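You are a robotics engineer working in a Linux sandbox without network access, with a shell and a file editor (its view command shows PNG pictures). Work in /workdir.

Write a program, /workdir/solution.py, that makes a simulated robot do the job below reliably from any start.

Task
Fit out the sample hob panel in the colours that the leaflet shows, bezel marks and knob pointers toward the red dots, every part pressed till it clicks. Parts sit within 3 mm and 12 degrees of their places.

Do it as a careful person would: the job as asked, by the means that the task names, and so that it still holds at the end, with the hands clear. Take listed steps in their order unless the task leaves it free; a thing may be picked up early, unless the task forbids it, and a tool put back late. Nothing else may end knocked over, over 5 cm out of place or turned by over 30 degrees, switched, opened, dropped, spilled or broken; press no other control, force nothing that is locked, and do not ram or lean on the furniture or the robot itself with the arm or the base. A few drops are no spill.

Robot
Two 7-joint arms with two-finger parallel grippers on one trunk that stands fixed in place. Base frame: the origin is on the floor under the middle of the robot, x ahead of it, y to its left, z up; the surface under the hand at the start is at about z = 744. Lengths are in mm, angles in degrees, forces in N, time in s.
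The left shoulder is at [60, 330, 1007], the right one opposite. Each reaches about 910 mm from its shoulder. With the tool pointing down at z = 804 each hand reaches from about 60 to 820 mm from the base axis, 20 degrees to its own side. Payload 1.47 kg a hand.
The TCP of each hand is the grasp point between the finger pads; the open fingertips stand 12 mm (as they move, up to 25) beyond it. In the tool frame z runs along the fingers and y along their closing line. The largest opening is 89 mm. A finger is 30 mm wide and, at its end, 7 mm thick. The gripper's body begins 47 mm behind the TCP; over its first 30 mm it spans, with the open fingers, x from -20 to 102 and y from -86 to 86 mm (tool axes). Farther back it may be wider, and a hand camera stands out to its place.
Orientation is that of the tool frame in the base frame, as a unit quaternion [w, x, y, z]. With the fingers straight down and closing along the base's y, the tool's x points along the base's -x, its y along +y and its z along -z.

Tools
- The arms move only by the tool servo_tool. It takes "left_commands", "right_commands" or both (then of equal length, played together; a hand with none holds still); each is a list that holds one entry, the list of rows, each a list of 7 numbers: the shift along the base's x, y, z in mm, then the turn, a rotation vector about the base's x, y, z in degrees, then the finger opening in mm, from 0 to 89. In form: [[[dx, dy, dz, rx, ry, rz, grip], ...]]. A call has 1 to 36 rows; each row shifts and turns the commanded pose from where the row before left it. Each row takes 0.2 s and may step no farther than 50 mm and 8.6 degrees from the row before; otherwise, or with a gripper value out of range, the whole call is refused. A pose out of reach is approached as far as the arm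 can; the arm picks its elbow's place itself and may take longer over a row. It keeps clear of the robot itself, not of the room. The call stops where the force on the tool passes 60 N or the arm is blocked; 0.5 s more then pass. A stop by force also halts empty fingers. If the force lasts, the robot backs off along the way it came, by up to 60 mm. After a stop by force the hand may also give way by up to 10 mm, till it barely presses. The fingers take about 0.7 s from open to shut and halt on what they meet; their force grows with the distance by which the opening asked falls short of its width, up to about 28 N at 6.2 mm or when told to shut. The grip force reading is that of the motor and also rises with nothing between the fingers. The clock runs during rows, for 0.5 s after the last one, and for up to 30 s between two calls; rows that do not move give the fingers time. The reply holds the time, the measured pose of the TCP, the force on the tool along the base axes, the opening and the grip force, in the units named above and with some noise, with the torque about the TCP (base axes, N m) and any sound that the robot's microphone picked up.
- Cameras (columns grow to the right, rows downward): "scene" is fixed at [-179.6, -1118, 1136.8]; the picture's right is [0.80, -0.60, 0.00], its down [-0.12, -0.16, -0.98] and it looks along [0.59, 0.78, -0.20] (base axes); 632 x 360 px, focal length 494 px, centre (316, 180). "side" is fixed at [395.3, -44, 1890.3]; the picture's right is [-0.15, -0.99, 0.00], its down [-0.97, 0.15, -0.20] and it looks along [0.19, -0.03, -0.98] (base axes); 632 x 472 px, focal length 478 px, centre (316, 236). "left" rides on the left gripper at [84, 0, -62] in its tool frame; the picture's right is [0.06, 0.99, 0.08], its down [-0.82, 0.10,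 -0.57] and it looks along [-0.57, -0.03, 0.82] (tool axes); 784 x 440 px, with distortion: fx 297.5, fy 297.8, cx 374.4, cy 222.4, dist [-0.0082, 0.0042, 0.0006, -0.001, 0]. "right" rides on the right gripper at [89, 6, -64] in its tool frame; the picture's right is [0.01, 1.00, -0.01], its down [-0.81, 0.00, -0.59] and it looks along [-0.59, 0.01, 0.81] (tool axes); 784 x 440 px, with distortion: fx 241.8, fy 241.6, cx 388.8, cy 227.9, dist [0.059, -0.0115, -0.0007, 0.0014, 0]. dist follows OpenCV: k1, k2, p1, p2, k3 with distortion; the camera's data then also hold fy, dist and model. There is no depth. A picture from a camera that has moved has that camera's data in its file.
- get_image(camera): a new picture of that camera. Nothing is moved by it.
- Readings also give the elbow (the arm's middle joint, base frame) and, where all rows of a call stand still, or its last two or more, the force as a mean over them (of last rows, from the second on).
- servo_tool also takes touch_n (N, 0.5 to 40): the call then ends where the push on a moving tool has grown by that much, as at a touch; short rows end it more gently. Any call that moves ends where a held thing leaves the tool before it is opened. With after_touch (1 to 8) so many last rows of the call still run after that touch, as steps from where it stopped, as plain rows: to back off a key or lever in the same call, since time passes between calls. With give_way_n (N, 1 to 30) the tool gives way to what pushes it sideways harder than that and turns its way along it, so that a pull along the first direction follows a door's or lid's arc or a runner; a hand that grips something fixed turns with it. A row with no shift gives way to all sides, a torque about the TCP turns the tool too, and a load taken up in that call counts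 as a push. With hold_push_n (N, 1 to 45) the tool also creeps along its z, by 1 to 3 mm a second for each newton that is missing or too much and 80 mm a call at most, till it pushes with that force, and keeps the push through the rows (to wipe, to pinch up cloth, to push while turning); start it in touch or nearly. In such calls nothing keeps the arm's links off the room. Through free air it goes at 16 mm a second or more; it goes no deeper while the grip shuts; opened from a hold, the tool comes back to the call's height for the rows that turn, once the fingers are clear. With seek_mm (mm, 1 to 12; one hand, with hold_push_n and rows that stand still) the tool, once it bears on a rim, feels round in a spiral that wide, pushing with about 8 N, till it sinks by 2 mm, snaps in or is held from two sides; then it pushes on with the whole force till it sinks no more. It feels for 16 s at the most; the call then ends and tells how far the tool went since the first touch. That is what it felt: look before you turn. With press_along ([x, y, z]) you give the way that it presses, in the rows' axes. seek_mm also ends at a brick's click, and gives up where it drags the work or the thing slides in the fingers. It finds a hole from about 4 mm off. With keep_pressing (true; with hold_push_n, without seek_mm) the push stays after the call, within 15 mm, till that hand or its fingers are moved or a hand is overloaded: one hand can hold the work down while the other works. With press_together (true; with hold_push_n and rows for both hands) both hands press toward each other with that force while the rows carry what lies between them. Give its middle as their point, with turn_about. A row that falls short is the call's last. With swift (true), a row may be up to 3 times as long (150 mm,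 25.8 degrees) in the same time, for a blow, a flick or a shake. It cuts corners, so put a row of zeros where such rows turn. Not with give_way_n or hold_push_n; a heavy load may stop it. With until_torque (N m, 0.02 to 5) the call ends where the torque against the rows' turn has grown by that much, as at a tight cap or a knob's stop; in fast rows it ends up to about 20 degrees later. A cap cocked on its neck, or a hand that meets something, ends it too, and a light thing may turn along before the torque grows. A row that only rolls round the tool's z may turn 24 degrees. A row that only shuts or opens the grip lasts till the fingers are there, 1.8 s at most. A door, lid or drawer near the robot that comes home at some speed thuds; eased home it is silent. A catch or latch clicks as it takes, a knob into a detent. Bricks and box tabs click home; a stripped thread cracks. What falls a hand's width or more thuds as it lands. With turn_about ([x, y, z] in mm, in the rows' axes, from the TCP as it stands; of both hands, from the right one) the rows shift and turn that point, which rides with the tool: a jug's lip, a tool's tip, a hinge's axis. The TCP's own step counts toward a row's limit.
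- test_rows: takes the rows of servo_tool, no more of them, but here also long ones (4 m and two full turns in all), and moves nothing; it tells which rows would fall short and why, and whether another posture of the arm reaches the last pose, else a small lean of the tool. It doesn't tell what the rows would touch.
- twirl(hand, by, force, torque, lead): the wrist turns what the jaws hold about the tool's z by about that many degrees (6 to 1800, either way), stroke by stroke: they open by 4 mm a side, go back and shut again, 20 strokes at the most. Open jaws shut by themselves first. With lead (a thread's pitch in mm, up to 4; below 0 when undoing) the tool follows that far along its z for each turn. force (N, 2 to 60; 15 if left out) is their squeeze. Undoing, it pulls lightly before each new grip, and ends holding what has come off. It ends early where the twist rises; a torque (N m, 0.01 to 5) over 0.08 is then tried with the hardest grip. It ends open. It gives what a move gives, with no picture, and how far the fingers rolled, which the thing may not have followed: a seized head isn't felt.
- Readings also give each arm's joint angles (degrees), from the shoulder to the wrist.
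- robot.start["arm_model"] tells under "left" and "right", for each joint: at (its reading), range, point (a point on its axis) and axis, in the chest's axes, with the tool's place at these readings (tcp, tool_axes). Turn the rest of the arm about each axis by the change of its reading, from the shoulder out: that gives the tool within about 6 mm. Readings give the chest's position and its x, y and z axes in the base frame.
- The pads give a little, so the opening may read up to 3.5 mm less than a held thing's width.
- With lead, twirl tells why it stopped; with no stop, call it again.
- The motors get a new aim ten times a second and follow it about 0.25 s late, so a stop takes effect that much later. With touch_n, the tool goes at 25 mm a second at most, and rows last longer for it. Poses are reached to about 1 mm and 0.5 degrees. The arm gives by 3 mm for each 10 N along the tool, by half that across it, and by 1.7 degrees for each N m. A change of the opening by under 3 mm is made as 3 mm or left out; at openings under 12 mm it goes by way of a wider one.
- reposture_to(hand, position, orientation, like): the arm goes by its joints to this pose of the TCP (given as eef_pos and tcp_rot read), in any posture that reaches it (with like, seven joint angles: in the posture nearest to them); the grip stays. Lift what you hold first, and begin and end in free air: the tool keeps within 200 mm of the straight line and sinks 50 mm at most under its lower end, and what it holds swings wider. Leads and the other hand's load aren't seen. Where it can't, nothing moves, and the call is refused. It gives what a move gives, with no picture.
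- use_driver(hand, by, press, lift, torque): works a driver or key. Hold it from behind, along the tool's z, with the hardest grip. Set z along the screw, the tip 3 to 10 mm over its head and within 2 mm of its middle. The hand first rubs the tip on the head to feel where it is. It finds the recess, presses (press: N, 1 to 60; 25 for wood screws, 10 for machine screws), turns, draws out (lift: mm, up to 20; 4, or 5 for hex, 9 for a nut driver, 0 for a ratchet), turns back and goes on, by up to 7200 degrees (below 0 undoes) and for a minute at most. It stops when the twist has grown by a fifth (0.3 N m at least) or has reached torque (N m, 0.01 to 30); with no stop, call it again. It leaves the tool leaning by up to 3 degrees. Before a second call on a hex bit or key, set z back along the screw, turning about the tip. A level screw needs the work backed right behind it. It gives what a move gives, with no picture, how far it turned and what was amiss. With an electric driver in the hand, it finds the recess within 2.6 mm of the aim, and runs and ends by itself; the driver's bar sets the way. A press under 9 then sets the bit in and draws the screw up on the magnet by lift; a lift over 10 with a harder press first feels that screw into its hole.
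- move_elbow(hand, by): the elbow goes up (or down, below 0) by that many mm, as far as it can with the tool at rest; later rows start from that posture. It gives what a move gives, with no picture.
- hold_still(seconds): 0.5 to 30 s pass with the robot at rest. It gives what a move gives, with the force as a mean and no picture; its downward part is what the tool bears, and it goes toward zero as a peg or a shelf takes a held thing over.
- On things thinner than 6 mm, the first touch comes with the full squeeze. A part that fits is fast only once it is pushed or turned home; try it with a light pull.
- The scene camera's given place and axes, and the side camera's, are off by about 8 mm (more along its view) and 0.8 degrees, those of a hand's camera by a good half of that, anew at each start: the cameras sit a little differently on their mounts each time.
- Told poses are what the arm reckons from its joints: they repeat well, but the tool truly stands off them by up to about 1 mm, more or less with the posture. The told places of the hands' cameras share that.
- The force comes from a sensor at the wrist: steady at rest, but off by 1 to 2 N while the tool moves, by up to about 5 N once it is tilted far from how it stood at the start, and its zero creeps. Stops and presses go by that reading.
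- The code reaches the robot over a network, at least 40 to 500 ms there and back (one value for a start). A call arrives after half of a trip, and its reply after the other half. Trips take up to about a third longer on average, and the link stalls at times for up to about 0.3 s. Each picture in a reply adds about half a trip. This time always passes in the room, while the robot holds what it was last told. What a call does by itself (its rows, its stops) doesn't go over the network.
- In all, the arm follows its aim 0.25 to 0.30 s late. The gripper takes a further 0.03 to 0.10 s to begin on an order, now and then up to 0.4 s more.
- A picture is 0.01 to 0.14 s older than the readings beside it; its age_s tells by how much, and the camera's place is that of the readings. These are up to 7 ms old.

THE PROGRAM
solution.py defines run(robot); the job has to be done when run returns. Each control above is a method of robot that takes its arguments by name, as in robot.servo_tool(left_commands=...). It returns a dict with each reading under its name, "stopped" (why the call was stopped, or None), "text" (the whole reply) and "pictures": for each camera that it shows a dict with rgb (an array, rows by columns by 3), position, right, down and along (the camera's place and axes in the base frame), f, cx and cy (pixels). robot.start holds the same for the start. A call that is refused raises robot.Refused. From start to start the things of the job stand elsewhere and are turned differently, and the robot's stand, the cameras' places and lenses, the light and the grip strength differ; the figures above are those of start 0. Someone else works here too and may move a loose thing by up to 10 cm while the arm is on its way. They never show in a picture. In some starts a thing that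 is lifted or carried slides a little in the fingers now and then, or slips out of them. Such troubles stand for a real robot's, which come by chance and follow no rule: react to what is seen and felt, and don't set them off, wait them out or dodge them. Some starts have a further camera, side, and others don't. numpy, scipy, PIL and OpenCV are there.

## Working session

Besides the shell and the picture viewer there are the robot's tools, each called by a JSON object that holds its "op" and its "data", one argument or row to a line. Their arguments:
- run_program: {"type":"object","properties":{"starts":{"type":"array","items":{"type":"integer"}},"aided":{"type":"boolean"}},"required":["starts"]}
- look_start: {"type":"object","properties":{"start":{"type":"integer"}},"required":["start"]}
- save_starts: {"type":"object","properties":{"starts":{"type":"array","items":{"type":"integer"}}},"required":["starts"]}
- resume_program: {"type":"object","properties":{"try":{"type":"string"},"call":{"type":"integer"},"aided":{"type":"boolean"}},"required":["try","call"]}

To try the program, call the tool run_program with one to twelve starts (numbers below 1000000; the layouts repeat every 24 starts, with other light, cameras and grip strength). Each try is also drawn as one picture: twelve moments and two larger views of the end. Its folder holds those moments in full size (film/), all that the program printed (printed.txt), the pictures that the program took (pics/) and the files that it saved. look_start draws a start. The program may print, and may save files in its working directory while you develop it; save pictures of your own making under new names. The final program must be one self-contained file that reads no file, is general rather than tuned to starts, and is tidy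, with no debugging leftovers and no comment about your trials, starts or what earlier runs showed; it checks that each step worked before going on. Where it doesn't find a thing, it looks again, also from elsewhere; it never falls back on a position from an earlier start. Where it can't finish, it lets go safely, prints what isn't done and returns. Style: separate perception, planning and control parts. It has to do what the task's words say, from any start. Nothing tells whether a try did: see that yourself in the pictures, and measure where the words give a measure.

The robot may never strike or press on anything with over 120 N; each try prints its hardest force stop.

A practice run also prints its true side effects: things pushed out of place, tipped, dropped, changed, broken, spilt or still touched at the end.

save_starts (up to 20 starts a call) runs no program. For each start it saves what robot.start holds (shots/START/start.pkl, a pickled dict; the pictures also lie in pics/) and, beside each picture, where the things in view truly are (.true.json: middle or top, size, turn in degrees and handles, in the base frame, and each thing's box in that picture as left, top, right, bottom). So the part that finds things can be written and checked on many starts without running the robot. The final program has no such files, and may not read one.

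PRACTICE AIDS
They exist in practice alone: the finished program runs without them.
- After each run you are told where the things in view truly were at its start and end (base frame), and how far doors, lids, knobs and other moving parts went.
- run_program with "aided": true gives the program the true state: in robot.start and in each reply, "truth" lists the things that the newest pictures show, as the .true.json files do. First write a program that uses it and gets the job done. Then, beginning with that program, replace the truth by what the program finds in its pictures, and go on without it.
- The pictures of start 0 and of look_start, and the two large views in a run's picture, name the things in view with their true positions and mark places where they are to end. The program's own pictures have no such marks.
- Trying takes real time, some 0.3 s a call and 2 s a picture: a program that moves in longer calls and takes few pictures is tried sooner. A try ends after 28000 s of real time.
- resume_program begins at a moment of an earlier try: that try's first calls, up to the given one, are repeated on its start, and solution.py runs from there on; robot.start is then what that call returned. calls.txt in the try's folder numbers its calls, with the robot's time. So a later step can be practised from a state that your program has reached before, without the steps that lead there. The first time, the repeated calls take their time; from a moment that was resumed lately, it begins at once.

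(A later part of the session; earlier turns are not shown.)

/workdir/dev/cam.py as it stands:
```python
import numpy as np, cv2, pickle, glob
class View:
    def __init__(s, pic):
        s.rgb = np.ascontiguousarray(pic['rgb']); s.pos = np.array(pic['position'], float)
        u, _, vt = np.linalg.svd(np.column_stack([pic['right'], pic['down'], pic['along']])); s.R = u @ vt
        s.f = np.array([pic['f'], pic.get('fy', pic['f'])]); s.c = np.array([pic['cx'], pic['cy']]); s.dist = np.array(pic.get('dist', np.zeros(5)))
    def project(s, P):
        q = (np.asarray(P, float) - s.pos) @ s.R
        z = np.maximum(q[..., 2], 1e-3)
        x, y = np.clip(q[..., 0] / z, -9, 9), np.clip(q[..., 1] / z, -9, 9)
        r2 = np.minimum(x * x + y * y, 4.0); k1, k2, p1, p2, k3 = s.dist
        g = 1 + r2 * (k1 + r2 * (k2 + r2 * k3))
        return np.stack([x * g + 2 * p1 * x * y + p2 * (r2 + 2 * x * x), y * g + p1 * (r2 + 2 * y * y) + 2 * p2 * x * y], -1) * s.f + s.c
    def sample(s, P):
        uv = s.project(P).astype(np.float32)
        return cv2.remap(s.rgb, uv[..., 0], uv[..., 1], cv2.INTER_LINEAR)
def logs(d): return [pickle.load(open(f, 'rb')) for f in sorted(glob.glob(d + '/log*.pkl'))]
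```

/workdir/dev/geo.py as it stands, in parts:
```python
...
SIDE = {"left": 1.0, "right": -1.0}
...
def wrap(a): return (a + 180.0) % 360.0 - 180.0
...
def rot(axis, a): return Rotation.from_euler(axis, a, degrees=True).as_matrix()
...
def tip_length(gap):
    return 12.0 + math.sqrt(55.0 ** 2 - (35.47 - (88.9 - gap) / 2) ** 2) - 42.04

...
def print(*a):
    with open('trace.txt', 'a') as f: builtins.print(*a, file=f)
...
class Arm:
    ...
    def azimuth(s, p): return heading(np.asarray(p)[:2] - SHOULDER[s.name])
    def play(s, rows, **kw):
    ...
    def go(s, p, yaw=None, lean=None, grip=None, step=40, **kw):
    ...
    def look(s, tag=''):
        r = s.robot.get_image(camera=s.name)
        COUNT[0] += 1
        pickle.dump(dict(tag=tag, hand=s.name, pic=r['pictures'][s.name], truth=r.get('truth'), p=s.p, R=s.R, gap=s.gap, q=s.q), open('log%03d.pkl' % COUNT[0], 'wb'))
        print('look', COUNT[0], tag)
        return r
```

```bash
cd /workdir; grep touch_n runs/005_start0/trace.txt | cut -c1-300; python3 - <<'E'
import sys; sys.path.insert(0,'dev')
from cam import *
L=logs('runs/005_start0')
pts=[(494,183),(613,350),(404,-131),(433,-295),(577,-513)]
out=[]
for k,l in enumerate([l for l in L if l['tag']=='part']):
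    v=View(l['pic']); c=np.array([*pts[k//3],755.])
    d=c-v.pos; d/=np.linalg.norm(d); r=np.cross(d,[0,0,1]); r/=np.linalg.norm(r); dn=np.cross(d,r)
    g=np.arange(-36,36,.25); X,Y=np.meshgrid(g,g)
    out.append(v.sample(c+X[...,None]*r+Y[...,None]*dn)[...,::-1])
cv2.imwrite('view/a.png',np.hstack([np.vstack(out[i:i+3]) for i in range(0,15,3)]))
E
```

```text
l t 64.8 p [451.3  19.5 756.6] e [ 1.3 -0.5  9.6] [-0.  -0.  -0.3] F [ 0.  -0.2  0.6] T [0.02, 0.0, 0.0] gap 88.8 0.0 q [ 95  47 -60 118  55  50 -58] {'touch_n': 3} stopped in row 10 (left hand): the force on the tool changed by as much as was asked; the commanded pose now lies on the row's line, as
l t 72.1 p [449.7  20.5 766.4] e [-0.3  0.5  9.7] [-0.1 -0.1  0.1] F [ 0.1 -0.4  0.5] T [0.1, 0.05, 0.01] gap 54.8 0.0 q [ 96  45 -61 118  54  50 -58] {'touch_n': 3} stopped in row 8 (left hand): the force on the tool changed by as much as was asked; the commanded pose now lies on the row's line, as
l t 79.2 p [449.7  19.8 769.4] e [-0.3 -0.2  9.6] [ 0.  -0.  -0.1] F [ 0.1 -0.1  0.5] T [0.0, 0.03, 0.01] gap 24.8 0.0 q [ 96  45 -61 118  53  51 -57] {'touch_n': 3} stopped in row 7 (left hand): the force on the tool changed by as much as was asked; the commanded pose now lies on the row's line, as
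l t 85.2 p [449.9  20.1 768.4] e [-0.1  0.1  9.2] [ 0. -0.  0.] F [ 0.2 -0.2  0.7] T [0.04, 0.01, 0.0] gap 0.0 22.5 q [ 96  45 -61 118  53  50 -57] {'touch_n': 3} stopped in row 8 (left hand): the force on the tool changed by as much as was asked; the commanded pose now lies on the row's line, as fa
r t 186.5 p [451.8 -19.3 756.5] e [-1.   0.2  7.7] [-0.  -0.2 -0. ] F [-0.4  0.1  0.7] T [-0.01, -0.02, 0.03] gap 88.8 0.1 q [ 76  32 -38 120  33  38 -45] {'touch_n': 3} stopped in row 10 (right hand): the force on the tool changed by as much as was asked; the commanded pose now lies on the row's li
r t 194.4 p [450.5 -20.7 766.3] e [ 0.5 -0.7  9.6] [ 0.2 -0.2  0. ] F [-0.3 -0.1  0.5] T [0.02, 0.03, 0.02] gap 55.2 0.2 q [ 77  31 -39 121  31  38 -44] {'touch_n': 3} stopped in row 9 (right hand): the force on the tool changed by as much as was asked; the commanded pose now lies on the row's line,
r t 201.7 p [449.7 -19.6 769.4] e [-0.3  0.4  9.6] [-0.1 -0.1 -0. ] F [0.2 0.1 0.2] T [-0.01, 0.03, 0.0] gap 24.8 0.1 q [ 77  30 -39 121  30  39 -43] {'touch_n': 3} stopped in row 7 (right hand): the force on the tool changed by as much as was asked; the commanded pose now lies on the row's line, as
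r t 207.5 p [450.8 -20.2 768.5] e [ 0.8 -0.2  9.3] [ 0.   0.5 -0.2] F [ 0.  -0.1  0.1] T [0.0, 0.01, 0.02] gap 0.0 22.6 q [ 77  30 -39 120  31  39 -44] {'touch_n': 3} stopped in row 8 (right hand): the force on the tool changed by as much as was asked; the commanded pose now lies on the row's line, 
```

View /workdir/view/a.png

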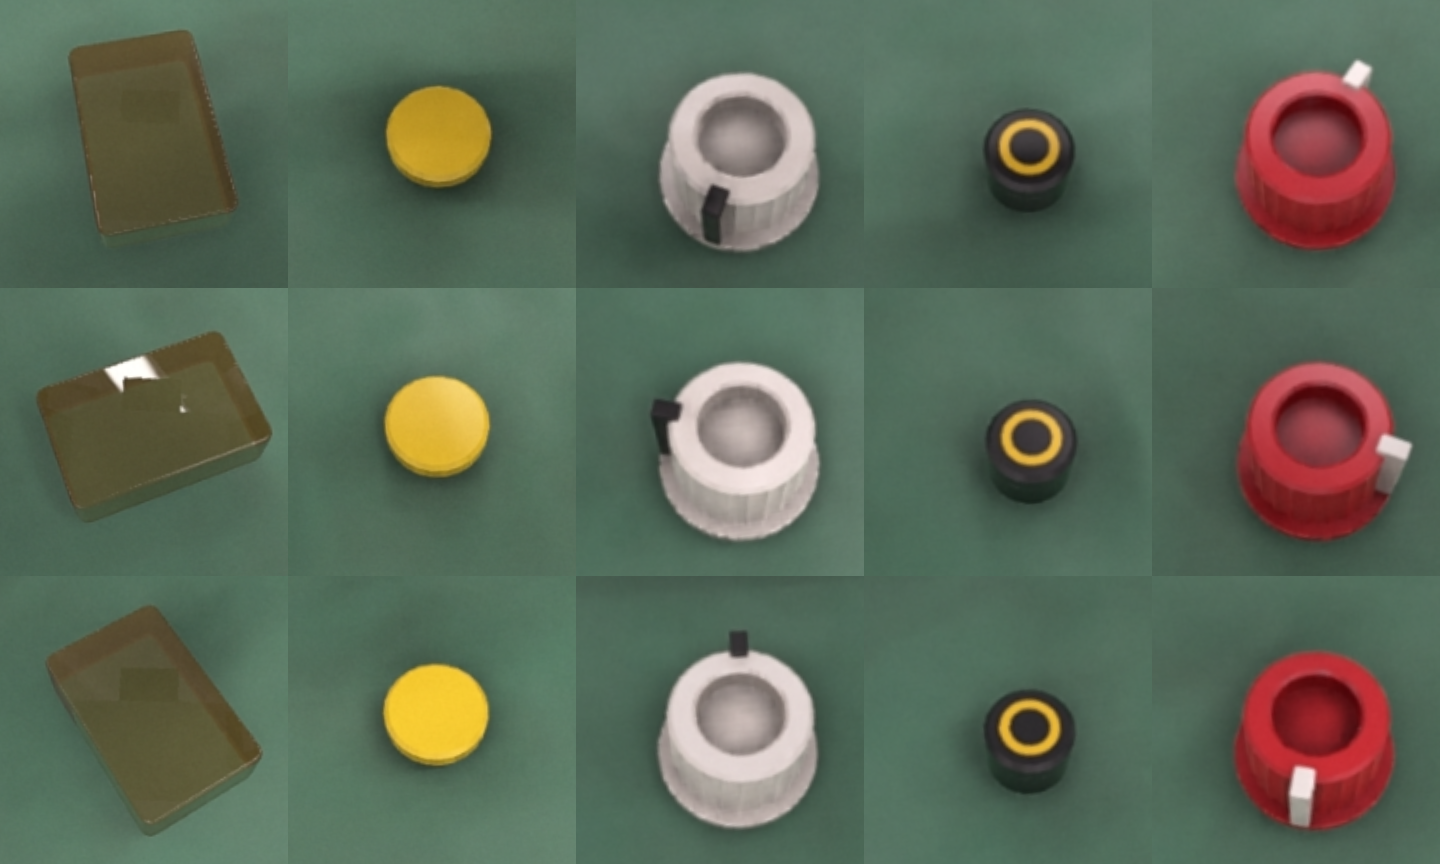

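```bash
cd /workdir; cat > dev/m1.py <<'E'
import sys; sys.path.insert(0,'dev')
from cam import *
L=[l for l in logs('runs/005_start0') if l['tag']=='cal']
V=[View(l['pic']) for l in L]
# coarse dots
for z in (762,768,774):
  res=[]
  for v in V[:16]:
    X,Y=np.meshgrid(np.arange(540,720,.5),np.arange(-300,200,.5))
    im=v.sample(np.stack([X,Y,X*0+z],-1)).astype(float)
    m=((im[...,0]>1.6*im[...,1])&(im[...,0]>100)).astype(np.uint8)
    n,lab,st,c=cv2.connectedComponentsWithStats(m)
    P=np.array([[540+c[i,0]*.5,-300+c[i,1]*.5] for i in range(1,n) if 60<st[i,4]<250 and abs(st[i,2]-st[i,3])<4])
    res.append(P)
  P=np.vstack([p for p in res if len(p)])
  for y in (110,40,-30,-100):
    q=P[abs(P[:,1]-y)<25]; print(z,len(q),q.mean(0).round(1),q.std(0).round(1))
E
python3 dev/m1.py
```

```text
762 13 [638.6  90.3] [4.4 2.9]
762 12 [636.1  18.8] [4.3 2.3]
762 9 [632.2 -51.9] [3.  1.7]
762 4 [ 627.3 -123.9] [0.4 0.9]
768 10 [638.   87.9] [2.8 1.8]
768 12 [635.3  17.6] [2.7 2. ]
768 12 [632.5 -51.9] [2.6 2. ]
768 10 [ 629.2 -122.7] [2.3 1.5]
774 3 [636.3  87.9] [1.6 3.1]
774 10 [634.1  17.5] [1.5 2.8]
774 15 [631.8 -50.9] [1.5 2.9]
774 12 [ 628.9 -119.2] [1.4 2.5]
```

```bash
cd /workdir; cat > dev/m2.py <<'E'
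import sys; sys.path.insert(0,'dev')
from cam import *
from scipy.spatial.transform import Rotation as Ro
from scipy.optimize import least_squares
import copy
L=[l for l in logs('runs/005_start0') if l['tag']=='cal']
V=[View(l['pic']) for l in L]; H=[0 if l['hand']=='left' else 1 for l in L]
def corr(v,c):
    w=copy.copy(v); w.pos=v.pos+v.R@c[:3]; w.R=v.R@Ro.from_rotvec(c[3:],degrees=True).as_matrix(); return w
def W(pan,P):
    return np.asarray(P,float)@Ro.from_euler('z',pan[3],degrees=True).as_matrix().T+pan[:3]
pan=np.array([602,89.5,769,-92.3]); C=np.zeros((2,6))
F=np.array([[0,36,0],[70,36,0],[140,36,0],[210,36,0],[0,-36,0],[70,-36,0],[140,-36,0],[210,-36,0]],float)
if __name__=='__main__':
  for it in range(4):
    obs=[]
    for i,v in enumerate(V):
        w=corr(v,C[H[i]])
        for j,f in enumerate(F):
            g=np.arange(-9,9.1,.25); X,Y=np.meshgrid(g+f[0],g+f[1]); P=W(pan,np.stack([X,Y,0*X],-1))
            uv=w.project(P)
            if uv.min()<2 or uv[...,0].max()>781 or uv[...,1].max()>437: continue
            im=w.sample(P).astype(float)
            if np.median(im)<90: continue
            if j<4: s=(im[...,0]-im[...,1])/np.median(im[...,1]); s-=np.median(s)
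            else: s=1-im.mean(-1)/np.median(im.mean(-1))
            m=(s>.25).astype(np.uint8)
            n,lab,st,c=cv2.connectedComponentsWithStats(m)
            ok=[k for k in range(1,n) if st[k,0]>0 and st[k,1]>0 and st[k,0]+st[k,2]<len(g) and st[k,1]+st[k,3]<len(g) and st[k,4]>200]
            if len(ok)!=1: continue
            mm=lab==ok[0]; wt=(s-.2)*mm
            obs.append((i,j,w.project((P*wt[...,None]).sum((0,1))/wt.sum()),st[ok[0],2:]/[4,4,16]))
    def res(x):
        C=x[:12].reshape(2,6); P=x[12:].reshape(-1,3); Vc=[corr(v,C[h]) for v,h in zip(V,H)]
        return np.concatenate([Vc[i].project(P[j])-uv for i,j,uv,_ in obs]+[x[:12]*.02])
    r=least_squares(res,np.r_[C.ravel(),W(pan,F).ravel()],loss='soft_l1')
    C=r.x[:12].reshape(2,6); P=r.x[12:].reshape(-1,3)
    a=np.degrees(np.arctan2(*(P[3]-P[0])[1::-1])); pan=np.r_[0,0,0,a]; pan[:3]=P[0]-W(pan,[0,36,0]); pan[2]=P[:,2].mean()
    F=(P-pan[:3])@Ro.from_euler('z',a,degrees=True).as_matrix()
    print(len(obs),np.std(r.fun).round(2),np.median(abs(r.fun)).round(2))
    Fz=F.copy(); F[:,2]=0
  print(C.round(2),pan.round(2),Fz.round(2))
  for j in range(8): print(j,np.median([o[3] for o in obs if o[1]==j],0))
  pickle.dump((C,pan),open('dev/cal0.pkl','wb'))
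  X,Y=np.meshgrid(np.arange(-60,390,.25),np.arange(55,-55,-.25))
  out=[]
  for i in (13,14,30,31):
    im=corr(V[i],C[H[i]]).sample(W(pan,np.stack([X,Y,0*X],-1)))[...,::-1].copy()
    for x in range(-60,390,10):
        for y in range(-50,51,10): cv2.circle(im,(4*(x+60),4*(55-y)),1,(255,255,0) if x%50 or y else (0,255,0),-1)
    out.append(im)
  cv2.imwrite('view/a.png',np.vstack([out[0],out[2],out[3]]))
E
python3 dev/m2.py
```

```text
120 0.23 0.14
231 0.31 0.17
230 0.28 0.17
230 0.28 0.17
[[ 0.72 -0.47 -7.08  0.39  0.09 -0.16]
 [ 4.34  5.45 -0.35  0.36  0.1   0.08]] [603.45  89.55 766.98 -92.12] [[-0.0000e+00  3.6000e+01  2.2000e-01]
 [ 7.1820e+01  3.5990e+01  9.0000e-02]
 [ 1.4358e+02  3.6050e+01 -5.0000e-02]
 [ 2.1523e+02  3.6000e+01 -1.4000e-01]
 [-2.9000e-01 -3.8020e+01  1.6000e-01]
 [ 7.1630e+01 -3.7770e+01  6.0000e-02]
 [ 1.4393e+02 -3.7530e+01 -1.7000e-01]
 [ 2.1571e+02 -3.7400e+01 -1.7000e-01]]
0 [ 7.5  7.5 43. ]
1 [ 7.5      7.625   45.03125]
2 [ 7.75     8.      47.40625]
3 [ 8.     8.    49.125]
4 [ 7.5    11.5    39.0625]
5 [ 7.75   11.75   48.0625]
6 [ 7.75   11.5    46.5625]
7 [ 8.625 11.25  45.   ]
```

View /workdir/view/a.png

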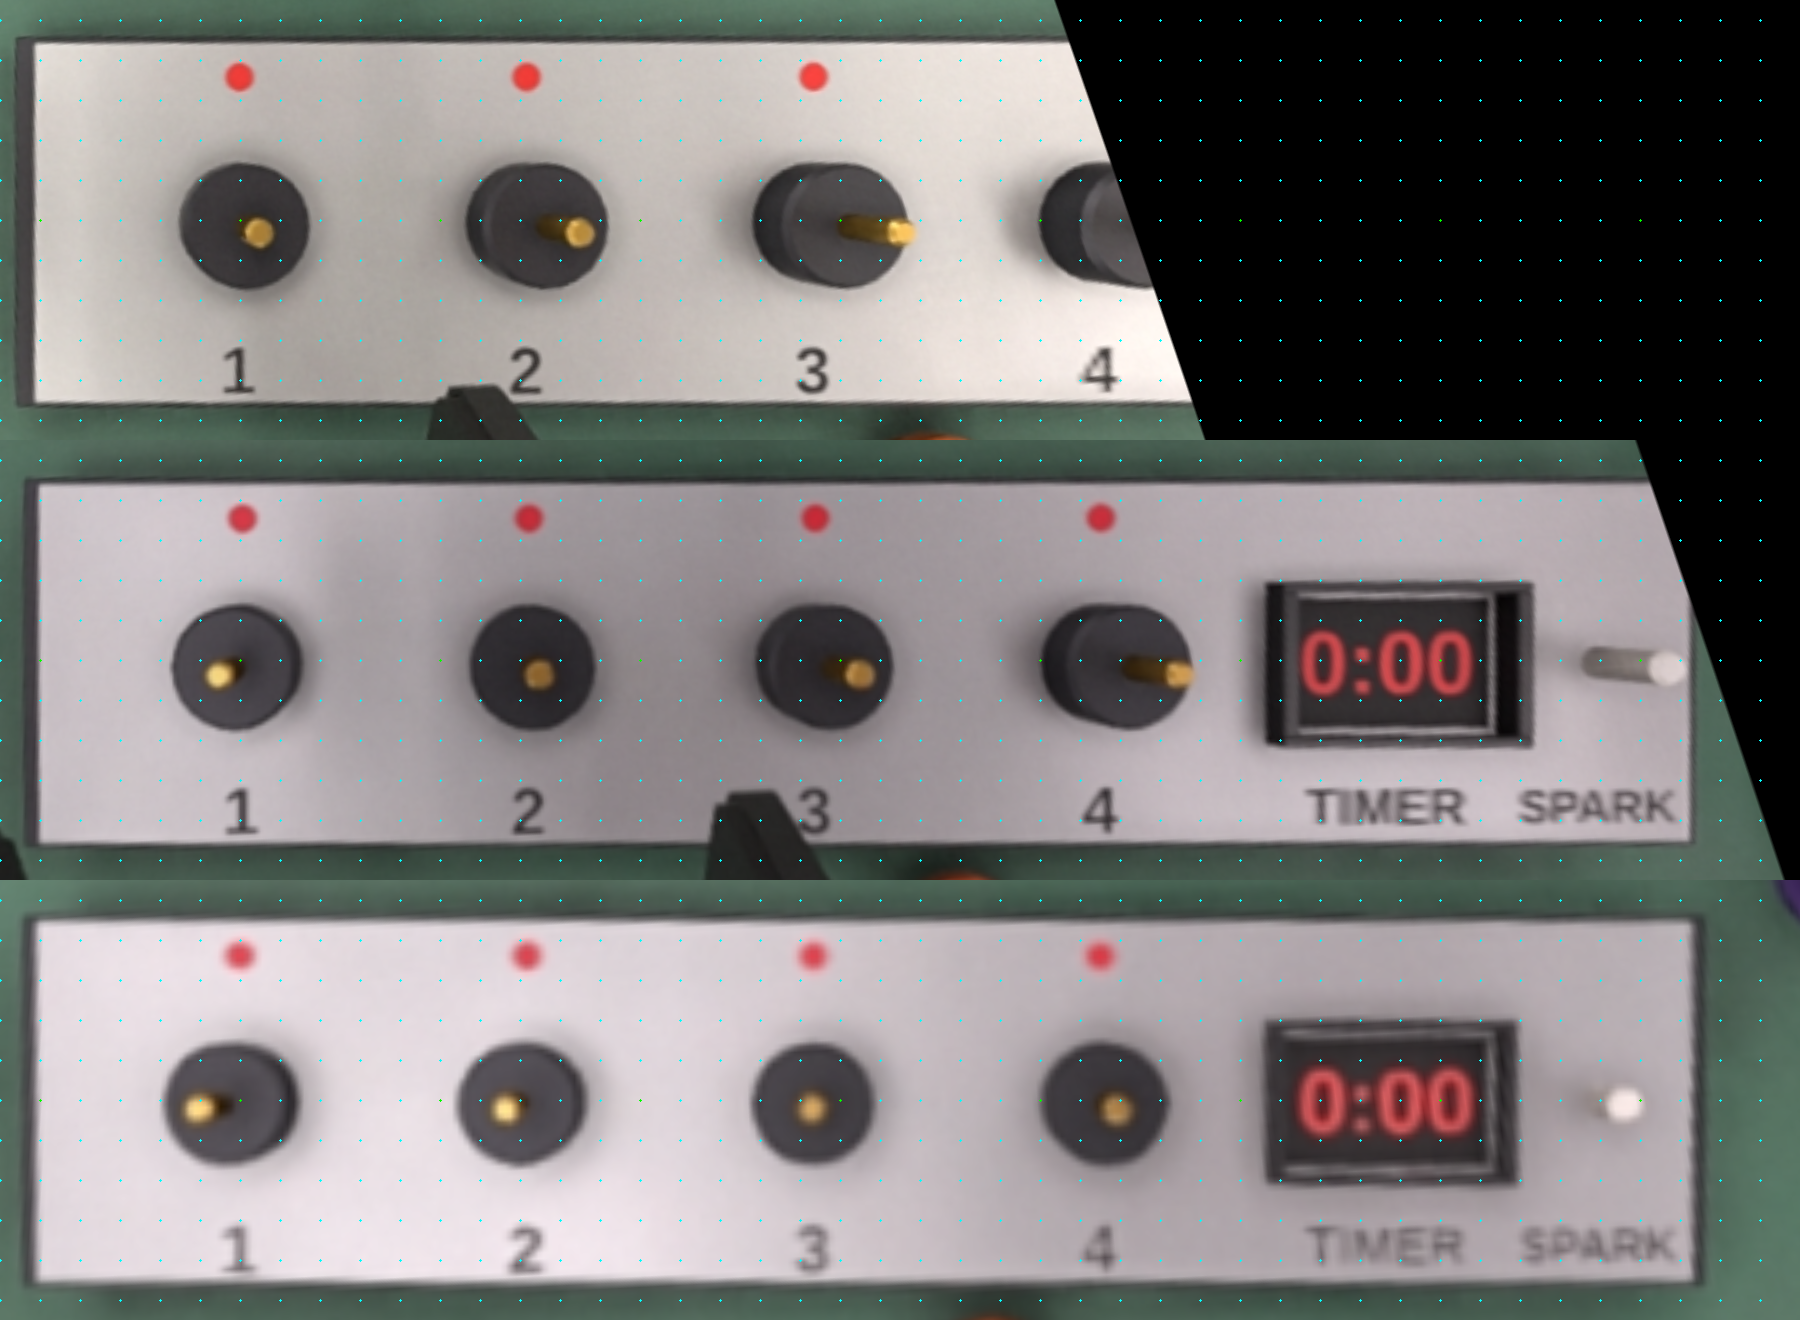

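```bash
cd /workdir; cat > dev/m3.py <<'E'
import sys; sys.path.insert(0,'dev')
from m2 import *
from scipy import ndimage as ndi
np.set_printoptions(suppress=True,precision=2)
C,pan=pickle.load(open('dev/cal0.pkl','rb')); S=71.75/70
F=np.array([[0,36,0],[71.75,36,0],[143.5,36,0],[215.25,36,0],[-.29,-38.02,0],[71.63,-37.77,0],[143.93,-37.53,0],[215.71,-37.4,0]])
Vc=[]
for i,v in enumerate(V):
    w=corr(v,C[H[i]]); obs=[]
    for j,f in enumerate(F):
        g=np.arange(-7,7.1,.25); X,Y=np.meshgrid(g+f[0],g+f[1]); P=W(pan,np.stack([X,Y,0*X],-1)); uv=w.project(P)
        if uv.min()<2 or uv[...,0].max()>781 or uv[...,1].max()>437: continue
        im=w.sample(P).astype(float)
        if np.median(im)<90: continue
        if j<4: s=(im[...,0]-im[...,1])/np.median(im[...,1]); s-=np.median(s)
        else: s=1-im.mean(-1)/np.median(im.mean(-1))
        n,lab,st,c=cv2.connectedComponentsWithStats((s>.25).astype(np.uint8))
        ok=[k for k in range(1,n) if st[k,0]>0 and st[k,1]>0 and st[k,0]+st[k,2]<len(g) and st[k,1]+st[k,3]<len(g) and st[k,4]>500]
        if len(ok)!=1: continue
        wt=(s-.2)*(lab==ok[0]); obs.append((j,w.project((P*wt[...,None]).sum((0,1))/wt.sum())))
    if len(obs)<5: continue
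    r=least_squares(lambda c:np.concatenate([corr(w,c).project(W(pan,F[j]))-uv for j,uv in obs]+[c[:3]*.2,c[3:]*2]),np.zeros(6),loss='soft_l1',f_scale=.3)
    print(i,r.x[:3]@w.R.T,r.x[3:],end=' | ' if i%2 else '\n')
    Vc.append(corr(w,r.x))
pickle.dump(Vc,open('dev/vc.pkl','wb'))
def edges(v,P,N,img,rng=2.0,pol=1):
    t=np.linspace(-rng,rng,41); Q=P[:,None]+N[:,None]*t[None,:,None]; uv=v.project(Q)
    ok=(uv.min((1,2))>2)&(uv[...,0].max(1)<781)&(uv[...,1].max(1)<245)
    s=ndi.map_coordinates(img,[uv[...,1],uv[...,0]],order=1); g=pol*ndi.gaussian_filter1d(s,3,axis=1,order=1)
    k=g.argmax(1); ok&=(k>2)&(k<38)
    return uv[np.arange(len(P)),k],ok
def back(v,uv,z):
    n=cv2.undistortPoints(uv[:,None].astype(float),np.array([[v.f[0],0,v.c[0]],[0,v.f[1],v.c[1]],[0,0,1]]),v.dist)[:,0]
    d=np.c_[n,np.ones(len(n))]@v.R.T; P=v.pos+d*((z-v.pos[2])/d[:,2])[:,None]
    return (P-pan[:3])@Ro.from_euler('z',pan[3],degrees=True).as_matrix()
Rp=Ro.from_euler('z',pan[3],degrees=True).as_matrix()
def fit(model,x,chan,pol,rng=2):
    x=np.array(x,float)
    for it in range(3):
        O=[]
        for v in Vc:
            cam=(v.pos-pan[:3])@Rp; P,N=model(x,cam); keep=np.isfinite(P[:,2]); top=P[:,2]>1e-6
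            uv,ok=edges(v,W(pan,np.nan_to_num(P)),N@Rp.T,chan(v.rgb.astype(float)),rng,pol); ok&=keep
            if ok.sum()>3: O.append((v,cam,uv[ok],ok))
        def res(x):
            out=[]
            for v,cam,uv,ok in O:
                P,N=model(x,cam); P=np.nan_to_num(P[ok]); out.append(((back(v,uv,pan[2]+P[:,2])-P)*N[ok]).sum(1))
            return np.concatenate(out)
        r=least_squares(res,x,loss='cauchy',f_scale=.2); x=r.x
    return x,np.median(abs(r.fun))
a=np.linspace(0,2*np.pi,48,endpoint=False); NN=np.c_[np.cos(a),np.sin(a),0*a]
def cyl(u0,faronly=False):
    def m(x,cam):
        P=np.r_[x[:2],0]+x[2]*NN; far=NN@(np.array([u0,-1,0])-cam)>0
        P[:,2]=np.where(far,x[3],np.nan if faronly else 0); return P,NN
    return m
grey=lambda i:i.mean(-1)
print()
for k in range(4): x,e=fit(cyl(71.75*k),[71.75*k,-1,15,8],grey,1); print('boss',x/S,e)
for k in range(4): x,e=fit(cyl(71.75*k,1),[71.75*k,-1,3,26],lambda i:i[...,0]-i[...,2],-1,3); print('spindle',x/S,e)
x,e=fit(cyl(340,1),[340,-1,4,14],grey,-1,3); print('stud',x/S,e)
def frame(x,cam):
    t=np.linspace(-.8,.8,12); o=t*0+1
    P=np.vstack([np.c_[t,o],np.c_[t,-o],np.c_[o,t],np.c_[-o,t]])*x[2:4]+x[:2]; N=np.repeat([[0,1.,0],[0,-1,0],[1,0,0],[-1,0,0]],12,0)
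    P0=np.array([287,-1,0])+N*[30,20,0]
    return np.c_[P,np.where(((P0-cam)*N).sum(1)>0,x[4],0)],N
x,e=fit(frame,[287,-1,30,20,5],grey,1); print('frame',x/S,e)
print(F/S)
E
python3 dev/m3.py
```

```text
0 [-0.03  0.31  0.01] [ 0.07 -0.08 -0.01]
1 [-0.2  -0.01 -0.43] [0.01 0.01 0.  ] | 2 [ 0.01  0.08 -0.29] [ 0.01  0.03 -0.01]
3 [-0.18  0.05 -0.02] [-0.   -0.01  0.02] | 4 [-0.17  0.02  0.02] [-0.01 -0.04  0.03]
5 [-0.01  0.12  0.25] [-0.02 -0.01  0.  ] | 6 [-0.03  0.3  -0.11] [-0.05 -0.05 -0.02]
7 [-0.01  0.15  0.06] [-0.05 -0.04 -0.03] | 8 [0.18 0.11 0.02] [-0.05 -0.05  0.02]
9 [-0.38  0.39 -0.32] [0.01 0.02 0.05] | 10 [-0.32  0.29 -0.32] [ 0.06 -0.02 -0.03]
11 [0.17 0.56 0.11] [ 0.16 -0.15 -0.07] | 12 [-0.03 -0.15 -0.14] [-0.01 -0.01  0.01]
13 [ 0.2  -0.23  0.15] [-0.02 -0.02  0.  ] | 14 [-0.2   0.18 -0.39] [0.01 0.02 0.02]
15 [-0.09 -0.28 -0.14] [-0.01  0.01 -0.03] | 16 [ 0.22  0.15 -0.04] [-0.01 -0.04 -0.02]
17 [0.32 0.29 0.33] [-0.04 -0.01  0.  ] | 18 [0.38 0.29 0.58] [-0.    0.03 -0.01]
19 [0.26 0.27 0.48] [-0.04  0.01  0.03] | 20 [0.11 0.06 0.21] [-0.01  0.01  0.02]
21 [ 0.19  0.25 -0.02] [0.03 0.02 0.01] | 22 [0.05 0.05 0.01] [ 0.01 -0.01 -0.01]
23 [0.08 0.04 0.17] [ 0.03  0.02 -0.03] | 24 [0.36 0.08 0.02] [-0.    0.02 -0.01]
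25 [0.23 0.38 0.15] [-0.03  0.06  0.01] | 26 [0.31 0.29 0.21] [-0.07  0.   -0.03]
27 [ 0.34  0.37 -0.05] [-0.02 -0.12 -0.03] | 28 [-0.12 -0.08  0.18] [-0.01  0.03  0.01]
29 [-0.34  0.09 -0.01] [0.04 0.04 0.03] | 30 [0.44 0.45 0.69] [-0.02  0.    0.01]
31 [-0.08 -0.15  0.08] [ 0.    0.01 -0.01] | 
boss [ 0.02 -0.47 14.64  8.12] 0.10017196046373428
boss [70.03 -0.45 14.65  8.02] 0.10056972816542867
boss [140.02  -0.43  14.65   7.87] 0.10029270831233705
boss [210.01  -0.41  14.64   7.96] 0.10067855829395042
spindle [ 0.07 -0.5   2.76 21.12] 0.13097343066991726
spindle [70.05 -0.43  2.76 21.1 ] 0.10161914882986378
spindle [140.04  -0.42   2.83  20.94] 0.08492634168860247
spindle [209.97  -0.4    2.82  20.93] 0.09064758450080035
stud [332.11  -0.41   3.65  10.86] 0.16479665021999712
frame [279.98  -0.38  29.76  19.84   4.55] 0.10047238521457302
[[  0.    35.12   0.  ]
 [ 70.    35.12   0.  ]
 [140.    35.12   0.  ]
 [210.    35.12   0.  ]
 [ -0.28 -37.09   0.  ]
 [ 69.88 -36.85   0.  ]
 [140.42 -36.61   0.  ]
 [210.45 -36.49   0.  ]]
```

```bash
cd /workdir
cat > dev/exp.py <<'E'
S = 1.025; TZ = 744.5; PAN = np.array([603.0, 89.55, 767.0]); PY = -92.12
def seat(u): return PAN + rot('z', PY) @ np.array([u * S, 0, 0])
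# width, tip height above foot, seat z, entry depth
K = {'bezel': (54, 1.5, 0, 22), 'knob': (33, 9, 9, 13), 'cap': (26.4, 7, 29, 8), 'lens': (34, 6, 0, 6), 'key': (22, 5, 0, 12)}
def settle(a, p):
    for _ in range(2):
        d = p - a.p
        if np.abs(d).max() < .3: break
        a.play([[*d, 0, 0, 0, a.grip]])
def pick(a, kind, xy, yaw):
    w, h = K[kind][0] * S, K[kind][1] * S
    a.go([*a.aim_p[:2], 880]); a.go([*xy, 880], yaw, 0, grip=w + 14)
    z = TZ + h + tip_length(w)
    a.go([*xy, z + 40]); a.look('pre ' + kind)
    a.go([*xy, z + 1]); settle(a, np.array([*xy, z]))
    a.play([[0, 0, 0, 0, 0, 0, 0]])
    z = a.p[2]
    a.go([*xy, 870]); a.look('held ' + kind)
    return z - TZ
def over(a, kind, u, yaw, hang, off=(0, 0)):
    p = seat(u) + [*off, K[kind][2] * S + hang]
    print('=== ', kind, u, off, 'seat z would be', p[2])
    a.go([*p[:2], 870], yaw); a.look('over ' + kind)
    q = p + [0, 0, K[kind][3] + 2]
    a.go(q); settle(a, q)
def down(a, mm, n): return a.play([[0, 0, -1.5, 0, 0, 0, a.grip]] * int(mm / 1.5), touch_n=n)
def leave(a):
    a.look('pressed')
    a.play([[0, 0, 0, 0, 0, 0, a.gap + 9]]); a.go([*a.aim_p[:2], 870]); a.look('left')
def yaws(a, xy, mark, u, pref=(0, 180)):
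    best = None
    for g in pref:
        y0, y1 = mark + g, PY + 90 + g
        c = max(abs(wrap(y0 - a.azimuth(xy))), abs(wrap(y1 - a.azimuth(seat(u)))))
        if best is None or c < best[0]: best = (c, y0, y1)
    return best[1:]
E
cat dev/geo.py dev/exp.py > solution.py; cat >> solution.py <<'E'
def run(robot):
    A = {n: Arm(robot, n) for n in SIDE}; L, R = A['left'], A['right']
    def park(a):
        sd = SIDE[a.name]
        a.go([330, sd * 560, 1030], sd * 40, 0)
    def job(a, kind, xy, yaw, u, off, da, mode):
        y0, y1 = yaws(a, xy, yaw + 90, u, (90, -90) if kind == 'lens' else (0, 180, 30, -30, 150, -150))
        hang = pick(a, kind, xy, y0); over(a, kind, u, y1 + da, hang, off)
        if mode == 'touch':
            down(a, 30, 4); down(a, 12, 10); down(a, 12, 20); down(a, 18, 35)
        else:
            down(a, 30, 4)
            a.play([[0, 0, 0, 0, 0, 0, 0]] * 5, hold_push_n=35, seek_mm=5)
        leave(a)
    park(R)
    job(L, 'bezel', (619, 202), -166, 0, (0, 0), 0, 'touch')
    job(L, 'bezel', (732, 380), 136, 70, (1.5, 0), 8, 'touch')
    park(L)
    job(R, 'bezel', (754, -365), 163, 210, (2, 2), 0, 'seek')
    job(R, 'knob', (546, -368), 71, 0, (0, 0), 0, 'touch')
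    job(R, 'knob', (404, -131), 174, 70, (1.5, 0), 8, 'touch')
    job(R, 'knob', (650, -334), 147, 210, (2, 2), 0, 'seek')
    job(R, 'key', (433, -295), 0, 332, (1, 0), 0, 'touch')
    job(R, 'cap', (524, -98), -90, 210, (1.5, 0), 0, 'touch')
    park(R)
    job(L, 'cap', (613, 350), 0, 0, (0, 0), 0, 'touch')
    hang = pick(L, 'lens', (494, 183), -106)
    L.go([450, 0, 870], -90); L.go([450, 0, TZ + hang + 3]); down(L, 9, 3); leave(L)
    park(L)
    job(R, 'lens', (450, 0), -90, 280, (0, 0), 0, 'touch')
    park(R)
E
```

```text
(no output)
```

{"op": "run_program", "data": {
  "starts": [0],
  "aided": true
}}

```text
start 0: the program ran to its end; ended at 371 s after 244 calls; force stops 1, the hardest at 60 N; side effects: none; picture: runs/006_start0/film.png
truly, at the start (base frame, mm): knob bezel middle [619.0, 202.0, 749.0], turned -166.0 degrees; knob bezel middle [754.0, -365.0, 749.0], turned 163.0 degrees; knob bezel middle [775.0, 14.0, 749.0], turned -65.0 degrees; knob bezel middle [732.0, 380.0, 749.0], turned 136.0 degrees; hob knob middle [546.0, -368.0, 758.0], turned 71.0 degrees; hob knob middle [404.0, -131.0, 758.0], turned 174.0 degrees; hob knob middle [577.0, -513.0, 758.0], turned -67.0 degrees; hob knob middle [650.0, -334.0, 758.0], turned 147.0 degrees; centre cap middle [613.0, 350.0, 751.0], turned -36.0 degrees; centre cap middle [795.0, 136.0, 751.0], turned -118.0 degrees; centre cap middle [718.0, -156.0, 751.0], turned -110.0 degrees; centre cap middle [524.0, -98.0, 751.0], turned 146.0 degrees; timer lens middle [494.0, 183.0, 752.0], turned -106.0 degrees; spark key middle [433.0, -295.0, 753.0], turned 142.0 degrees
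truly, at the end (base frame, mm): knob bezel middle [603.0, 89.0, 772.0], turned -92.0 degrees; knob bezel middle [595.0, -126.0, 773.0], turned -93.0 degrees; knob bezel middle [775.0, 14.0, 749.0], turned -65.0 degrees; knob bezel middle [600.0, 17.0, 773.0], turned -84.0 degrees; hob knob middle [603.0, 89.0, 790.0], turned -87.0 degrees; hob knob middle [603.0, 19.0, 799.0], turned -86.0 degrees; hob knob middle [577.0, -513.0, 758.0], turned -67.0 degrees; hob knob middle [595.0, -126.0, 791.0], turned -108.0 degrees; centre cap middle [603.0, 89.0, 802.0], turned -130.0 degrees; centre cap middle [795.0, 136.0, 751.0], turned -118.0 degrees; centre cap middle [718.0, -156.0, 751.0], turned -110.0 degrees; centre cap middle [527.0, -103.0, 751.0], turned 140.0 degrees; timer lens middle [593.0, -198.0, 776.0], turned -92.0 degrees; spark key middle [603.0, -258.0, 778.0], turned 61.0 degrees
```

```bash
cd /workdir; cat > dev/tr.sh <<'E'
#!/bin/bash
sed -E -e 's/ q \[[^]]*\]//' -e 's/ T \[[^]]*\]//' -e 's/ e \[[^]]*\] \[[^]]*\]//' -e "s/\['stopped[^']*'/[/" -e 's/\["stopped[^"]*"/[/' -e 's/ \((left|right) hand\): the force on the tool changed by as much as was asked[^[]*/ TOUCH /' -e 's/  +/ /g'
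E
chmod +x dev/tr.sh; grep -m1 touch_n runs/006_start0/trace.txt; grep -E "===|touch_n|hold_push|ound|force" runs/006_start0/trace.txt | dev/tr.sh | cut -c1-420; grep -B1 "look.*held" runs/006_start0/trace.txt | grep -v '^--' | dev/tr.sh | paste - - | cut -d']' -f3-
```

```text
l t 29.8 p [603.1  89.5 791.7] e [-1.1 -0.7  6.6] [ 0.  -0.1  0.2] F [0.3 0.1 0.7] T [-0.01, 0.03, 0.01] gap 55.2 27.9 q [ 69  56 -61  93  54  64  22] {'touch_n': 4} stopped in row 18 (left hand): the force on the tool changed by as much as was asked; the commanded pose now lies on the row's line, as far along as the tool got ["stopped in row 18 (left hand): the force on the tool changed by as much as was asked; the commanded pose now lies on the row's line, as far along as the tool got"]
=== bezel 0 (0, 0) seat z would be 790.4
l t 29.8 p [603.1 89.5 791.7] F [0.3 0.1 0.7] gap 55.2 27.9 {'touch_n': 4} stopped in row 18 TOUCH []
l t 31.7 p [603.5 89.3 791.6] F [ 0.6 -0.1 0.5] gap 55.2 28.5 {'touch_n': 10} stopped in row 6 TOUCH []
l t 34.1 p [604.1 90.1 788.8] F [-5.2 1.7 16.3] gap 55.2 28.0 {'touch_n': 20} None []
l t 37.4 p [604.2 90. 788.9] F [-1.6 -0.2 3.5] gap 55.2 27.9 {'touch_n': 35} stopped in row 12 TOUCH []
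=== bezel 70 (1.5, 0) seat z would be 789.8
l t 66.1 p [601.2 17.9 797.3] F [ 0.2 -0.4 0.1] gap 55.2 27.1 {'touch_n': 4} stopped in row 14 TOUCH []
l t 67.9 p [601. 17.7 796.9] F [-0.1 0.1 0.1] gap 55.2 27.5 {'touch_n': 10} stopped in row 6 TOUCH []
l t 70.2 p [601.1 17.6 790.9] F [-4.7 1.8 10.8] gap 55.2 27.8 {'touch_n': 20} None []
l t 73.3 p [601.7 17.8 789. ] F [-18.7 7.6 37.3] gap 55.2 27.3 {'touch_n': 35} None []
=== bezel 210 (2, 2) seat z would be 790.1
r t 104.9 p [ 596.7 -123.2 799.1] F [ 0.1 -0.1 -0.2] gap 55.2 28.0 {'touch_n': 4} stopped in row 13 TOUCH []
r t 112.7 p [ 596. -125.4 789.2] F [ 0.1 -0.4 1.5] gap 55.2 27.8 {'hold_push_n': 35, 'seek_mm': 5} stopped in row 5 (right hand): it sank and bears again, or is held from two sides; the commanded pose is now the measured one ['the right tool went since the first touch: [-1.9, -1.3, -6.9]', 'stopped in row 5 (right hand): it sank and bears again, or is held from two sides; the commanded pose is now the measured one']
=== knob 0 (0, 0) seat z would be 810.025
r t 136.3 p [602.4 90.2 822.2] F [-0.2 -0.3 -0.3] gap 34.0 27.6 {'touch_n': 4} stopped in row 4 TOUCH []
r t 138.3 p [602.4 90.1 822. ] F [ 0.1 -0.3 -0.2] gap 34.0 27.1 {'touch_n': 10} stopped in row 6 TOUCH []
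r t 140.6 p [603. 90.5 821.4] F [-7.1 -6. 15.6] gap 34.0 28.2 {'touch_n': 20} None []
r t 143.7 p [604.5 89. 816.6] F [-14.5 -14.8 34. ] gap 33.5 27.4 {'touch_n': 35} None []
=== knob 70 (1.5, 0) seat z would be 809.325
r t 171.2 p [601.7 18.1 821.5] F [-0.4 -0.1 -0.3] gap 34.0 27.9 {'touch_n': 4} stopped in row 5 TOUCH []
r t 173.9 p [603.3 19.7 817.6] F [ 2.1 1.8 -1. ] gap 33.5 27.3 {'touch_n': 10} stopped in row 8 TOUCH []
r t 176.2 p [603.3 19.6 817.6] F [-5.4 -3. 16.5] gap 34.0 28.2 {'touch_n': 20} None []
r t 179.4 p [603.3 20.5 816.2] F [-17.5 -11.2 40.8] gap 34.0 28.2 {'touch_n': 35} None []
=== knob 210 (2, 2) seat z would be 809.525
r t 204.3 p [ 597.2 -123.6 822.9] F [0.2 0.1 0.2] gap 34.0 28.3 {'touch_n': 4} stopped in row 3 TOUCH []
r t 209.3 p [ 595.7 -125.7 805.6] F [-0.6 -0.4 2.4] gap 33.5 27.1 {'hold_push_n': 35, 'seek_mm': 5} stopped in row 5 (right hand): it sank and bears again, or is held from two sides; the commanded pose is now the measured one ['the right tool went since the first touch: [-2.1, -2.3, -16.9]', 'stopped in row 5 (right hand): it sank and bears again, or is held from two sides; the commanded pose is now the measured one'
=== key 332 (1, 0) seat z would be 797.5
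r t 231.7 p [ 591.5 -249.8 809.2] F [-0.4 0. 0. ] gap 22.5 27.8 {'touch_n': 4} stopped in row 4 TOUCH []
r t 233.6 p [ 591.7 -249.9 808.9] F [-0.2 0. 0. ] gap 22.5 28.0 {'touch_n': 10} stopped in row 6 TOUCH []
r t 235.9 p [ 593.3 -251.9 805.8] F [-4.2 -3.4 14. ] gap 22.5 28.6 {'touch_n': 20} None []
r t 239.0 p [ 596.8 -254.8 794.3] F [-3.3 -8.1 22.3] gap 22.0 27.8 {'touch_n': 35} None []
r t 251.7 p [521.4 -93.2 781. ] F [-2. -2.4 5.5] gap 0.0 23.1 {} stopped in row 1 (right hand): the force on the tool passed its limit at 60 N (the readings are from after the stop); the commanded pose is now the measured one ['stops so far: 1, the hardest at 60 N', 'stopped in row 1 (right hand): the force on the tool passed its limit at 60 N (the readings are from after the stop); the commanded pose is now the meas
=== cap 210 (1.5, 0) seat z would be 833.225
r t 261.2 p [ 596.4 -125.6 828.2] F [-0.3 -0.1 0.6] gap 0.0 22.2 {'touch_n': 4} stopped in row 14 TOUCH ['stops so far: 1, the hardest at 60 N', "stopped in row 14 (right hand): the force on the tool changed by as much as was asked; the commanded pose now lies on the row's line, as far along as the tool got"]
r t 263.0 p [ 596.5 -125.5 828. ] F [-0.3 -0.2 0.6] gap 0.0 22.4 {'touch_n': 10} stopped in row 6 TOUCH ['stops so far: 1, the hardest at 60 N', "stopped in row 6 (right hand): the force on the tool changed by as much as was asked; the commanded pose now lies on the row's line, as far along as the tool got"]
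r t 265.5 p [ 596.2 -125.7 827.8] F [-0.6 -0.1 0.9] gap 0.0 22.1 {'touch_n': 20} stopped in row 8 TOUCH ['stops so far: 1, the hardest at 60 N', "stopped in row 8 (right hand): the force on the tool changed by as much as was asked; the commanded pose now lies on the row's line, as far along as the tool got"]
r t 268.6 p [ 596.3 -125.4 827.3] F [-15.9 -6.6 30.4] gap 0.0 22.2 {'touch_n': 35} None ['stops so far: 1, the hardest at 60 N']
=== cap 0 (0, 0) seat z would be 828.825
l t 297.1 p [602.8 89.3 830.7] F [ 0.5 -0.2 1.2] gap 27.2 28.5 {'touch_n': 4} stopped in row 9 TOUCH ['stops so far: 1, the hardest at 60 N', "stopped in row 9 (left hand): the force on the tool changed by as much as was asked; the commanded pose now lies on the row's line, as far along as the tool got"]
l t 299.0 p [603.1 89.1 829.6] F [ 0.3 -0.2 0.3] gap 27.2 28.1 {'touch_n': 10} stopped in row 6 TOUCH ['heard: snap', 'stops so far: 1, the hardest at 60 N', "stopped in row 6 (left hand): the force on the tool changed by as much as was asked; the commanded pose now lies on the row's line, as far along as the tool got"]
l t 301.3 p [603.1 89. 829.1] F [-5.2 4.1 18.3] gap 27.2 27.7 {'touch_n': 20} None ['stops so far: 1, the hardest at 60 N']
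l t 304.4 p [603.7 88.7 828.2] F [-18.6 13.3 47.7] gap 26.8 28.0 {'touch_n': 35} None ['stops so far: 1, the hardest at 60 N']
l t 326.2 p [450.2 -1.2 774.5] F [ 0.4 -0.5 1.1] gap 35.2 28.0 {'touch_n': 3} stopped in row 6 TOUCH ['stops so far: 1, the hardest at 60 N', "stopped in row 6 (left hand): the force on the tool changed by as much as was asked; the commanded pose now lies on the row's line, as far along as the tool got"]
=== lens 280 (0, 0) seat z would be 797.2
r t 355.7 p [ 592.4 -196.8 800.9] F [ 0.1 0.7 -0.2] gap 34.8 27.3 {'touch_n': 4} stopped in row 6 TOUCH ['stops so far: 1, the hardest at 60 N', "stopped in row 6 (right hand): the force on the tool changed by as much as was asked; the commanded pose now lies on the row's line, as far along as the tool got"]
r t 357.5 p [ 592.3 -196.4 799.1] F [-0.3 1. 0.6] gap 34.8 27.9 {'touch_n': 10} stopped in row 6 TOUCH ['stops so far: 1, the hardest at 60 N', "stopped in row 6 (right hand): the force on the tool changed by as much as was asked; the commanded pose now lies on the row's line, as far along as the tool got"]
r t 360.0 p [ 592.6 -196.5 799.1] F [-0.8 0. 1.3] gap 34.8 28.0 {'touch_n': 20} stopped in row 8 TOUCH ['stops so far: 1, the hardest at 60 N', "stopped in row 8 (right hand): the force on the tool changed by as much as was asked; the commanded pose now lies on the row's line, as far along as the tool got"]
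r t 363.1 p [ 592.9 -196.3 796.4] F [-14.2 -2.3 28.3] gap 34.8 28.1 {'touch_n': 35} None ['stops so far: 1, the hardest at 60 N']
 gap 55.2 27.8 {} None []	look 2 held bezel
 gap 55.2 27.8 {} None []	look 7 held bezel
 gap 55.2 27.9 {} None []	look 12 held bezel
 gap 34.0 27.4 {} None []	look 17 held knob
 gap 34.0 28.0 {} None []	look 22 held knob
 gap 34.0 27.3 {} None []	look 27 held knob
 gap 22.5 28.4 {} None []	look 32 held key
 gap 0.0 22.5 {} None ['stops so far: 1, the hardest at 60 N']	look 37 held cap
 gap 27.2 27.4 {} None ['stops so far: 1, the hardest at 60 N']	look 42 held cap
 gap 35.2 27.6 {} None ['stops so far: 1, the hardest at 60 N']	look 47 held lens
 gap 35.2 27.8 {} None ['stops so far: 1, the hardest at 60 N']	look 51 held lens
```

```bash
cd /workdir; grep -n -o -E "^. t [0-9.]+|heard[^']*" runs/006_start0/trace.txt | grep -B1 heard; python3 - <<'E'
import sys; sys.path.insert(0,'dev')
from cam import *
L=logs('runs/006_start0')
out=[]
for i in (1,2,3,4,16,17,18,19,31,32,33,34,41,42,43,44,50,51,52,53):
    l=L[i]; im=l['pic']['rgb'][60:340,200:600,::-1].copy(); cv2.putText(im,f"{i+1} {l['tag']}",(2,12),0,.45,(0,255,255),1); out.append(im)
cv2.imwrite('view/a.png',np.vstack([np.hstack(out[i:i+4]) for i in range(0,20,4)]))
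E
```

```text
205:l t 299.0
205:heard: snap
--
209:l t 306.6
209:heard: snap, snap
```

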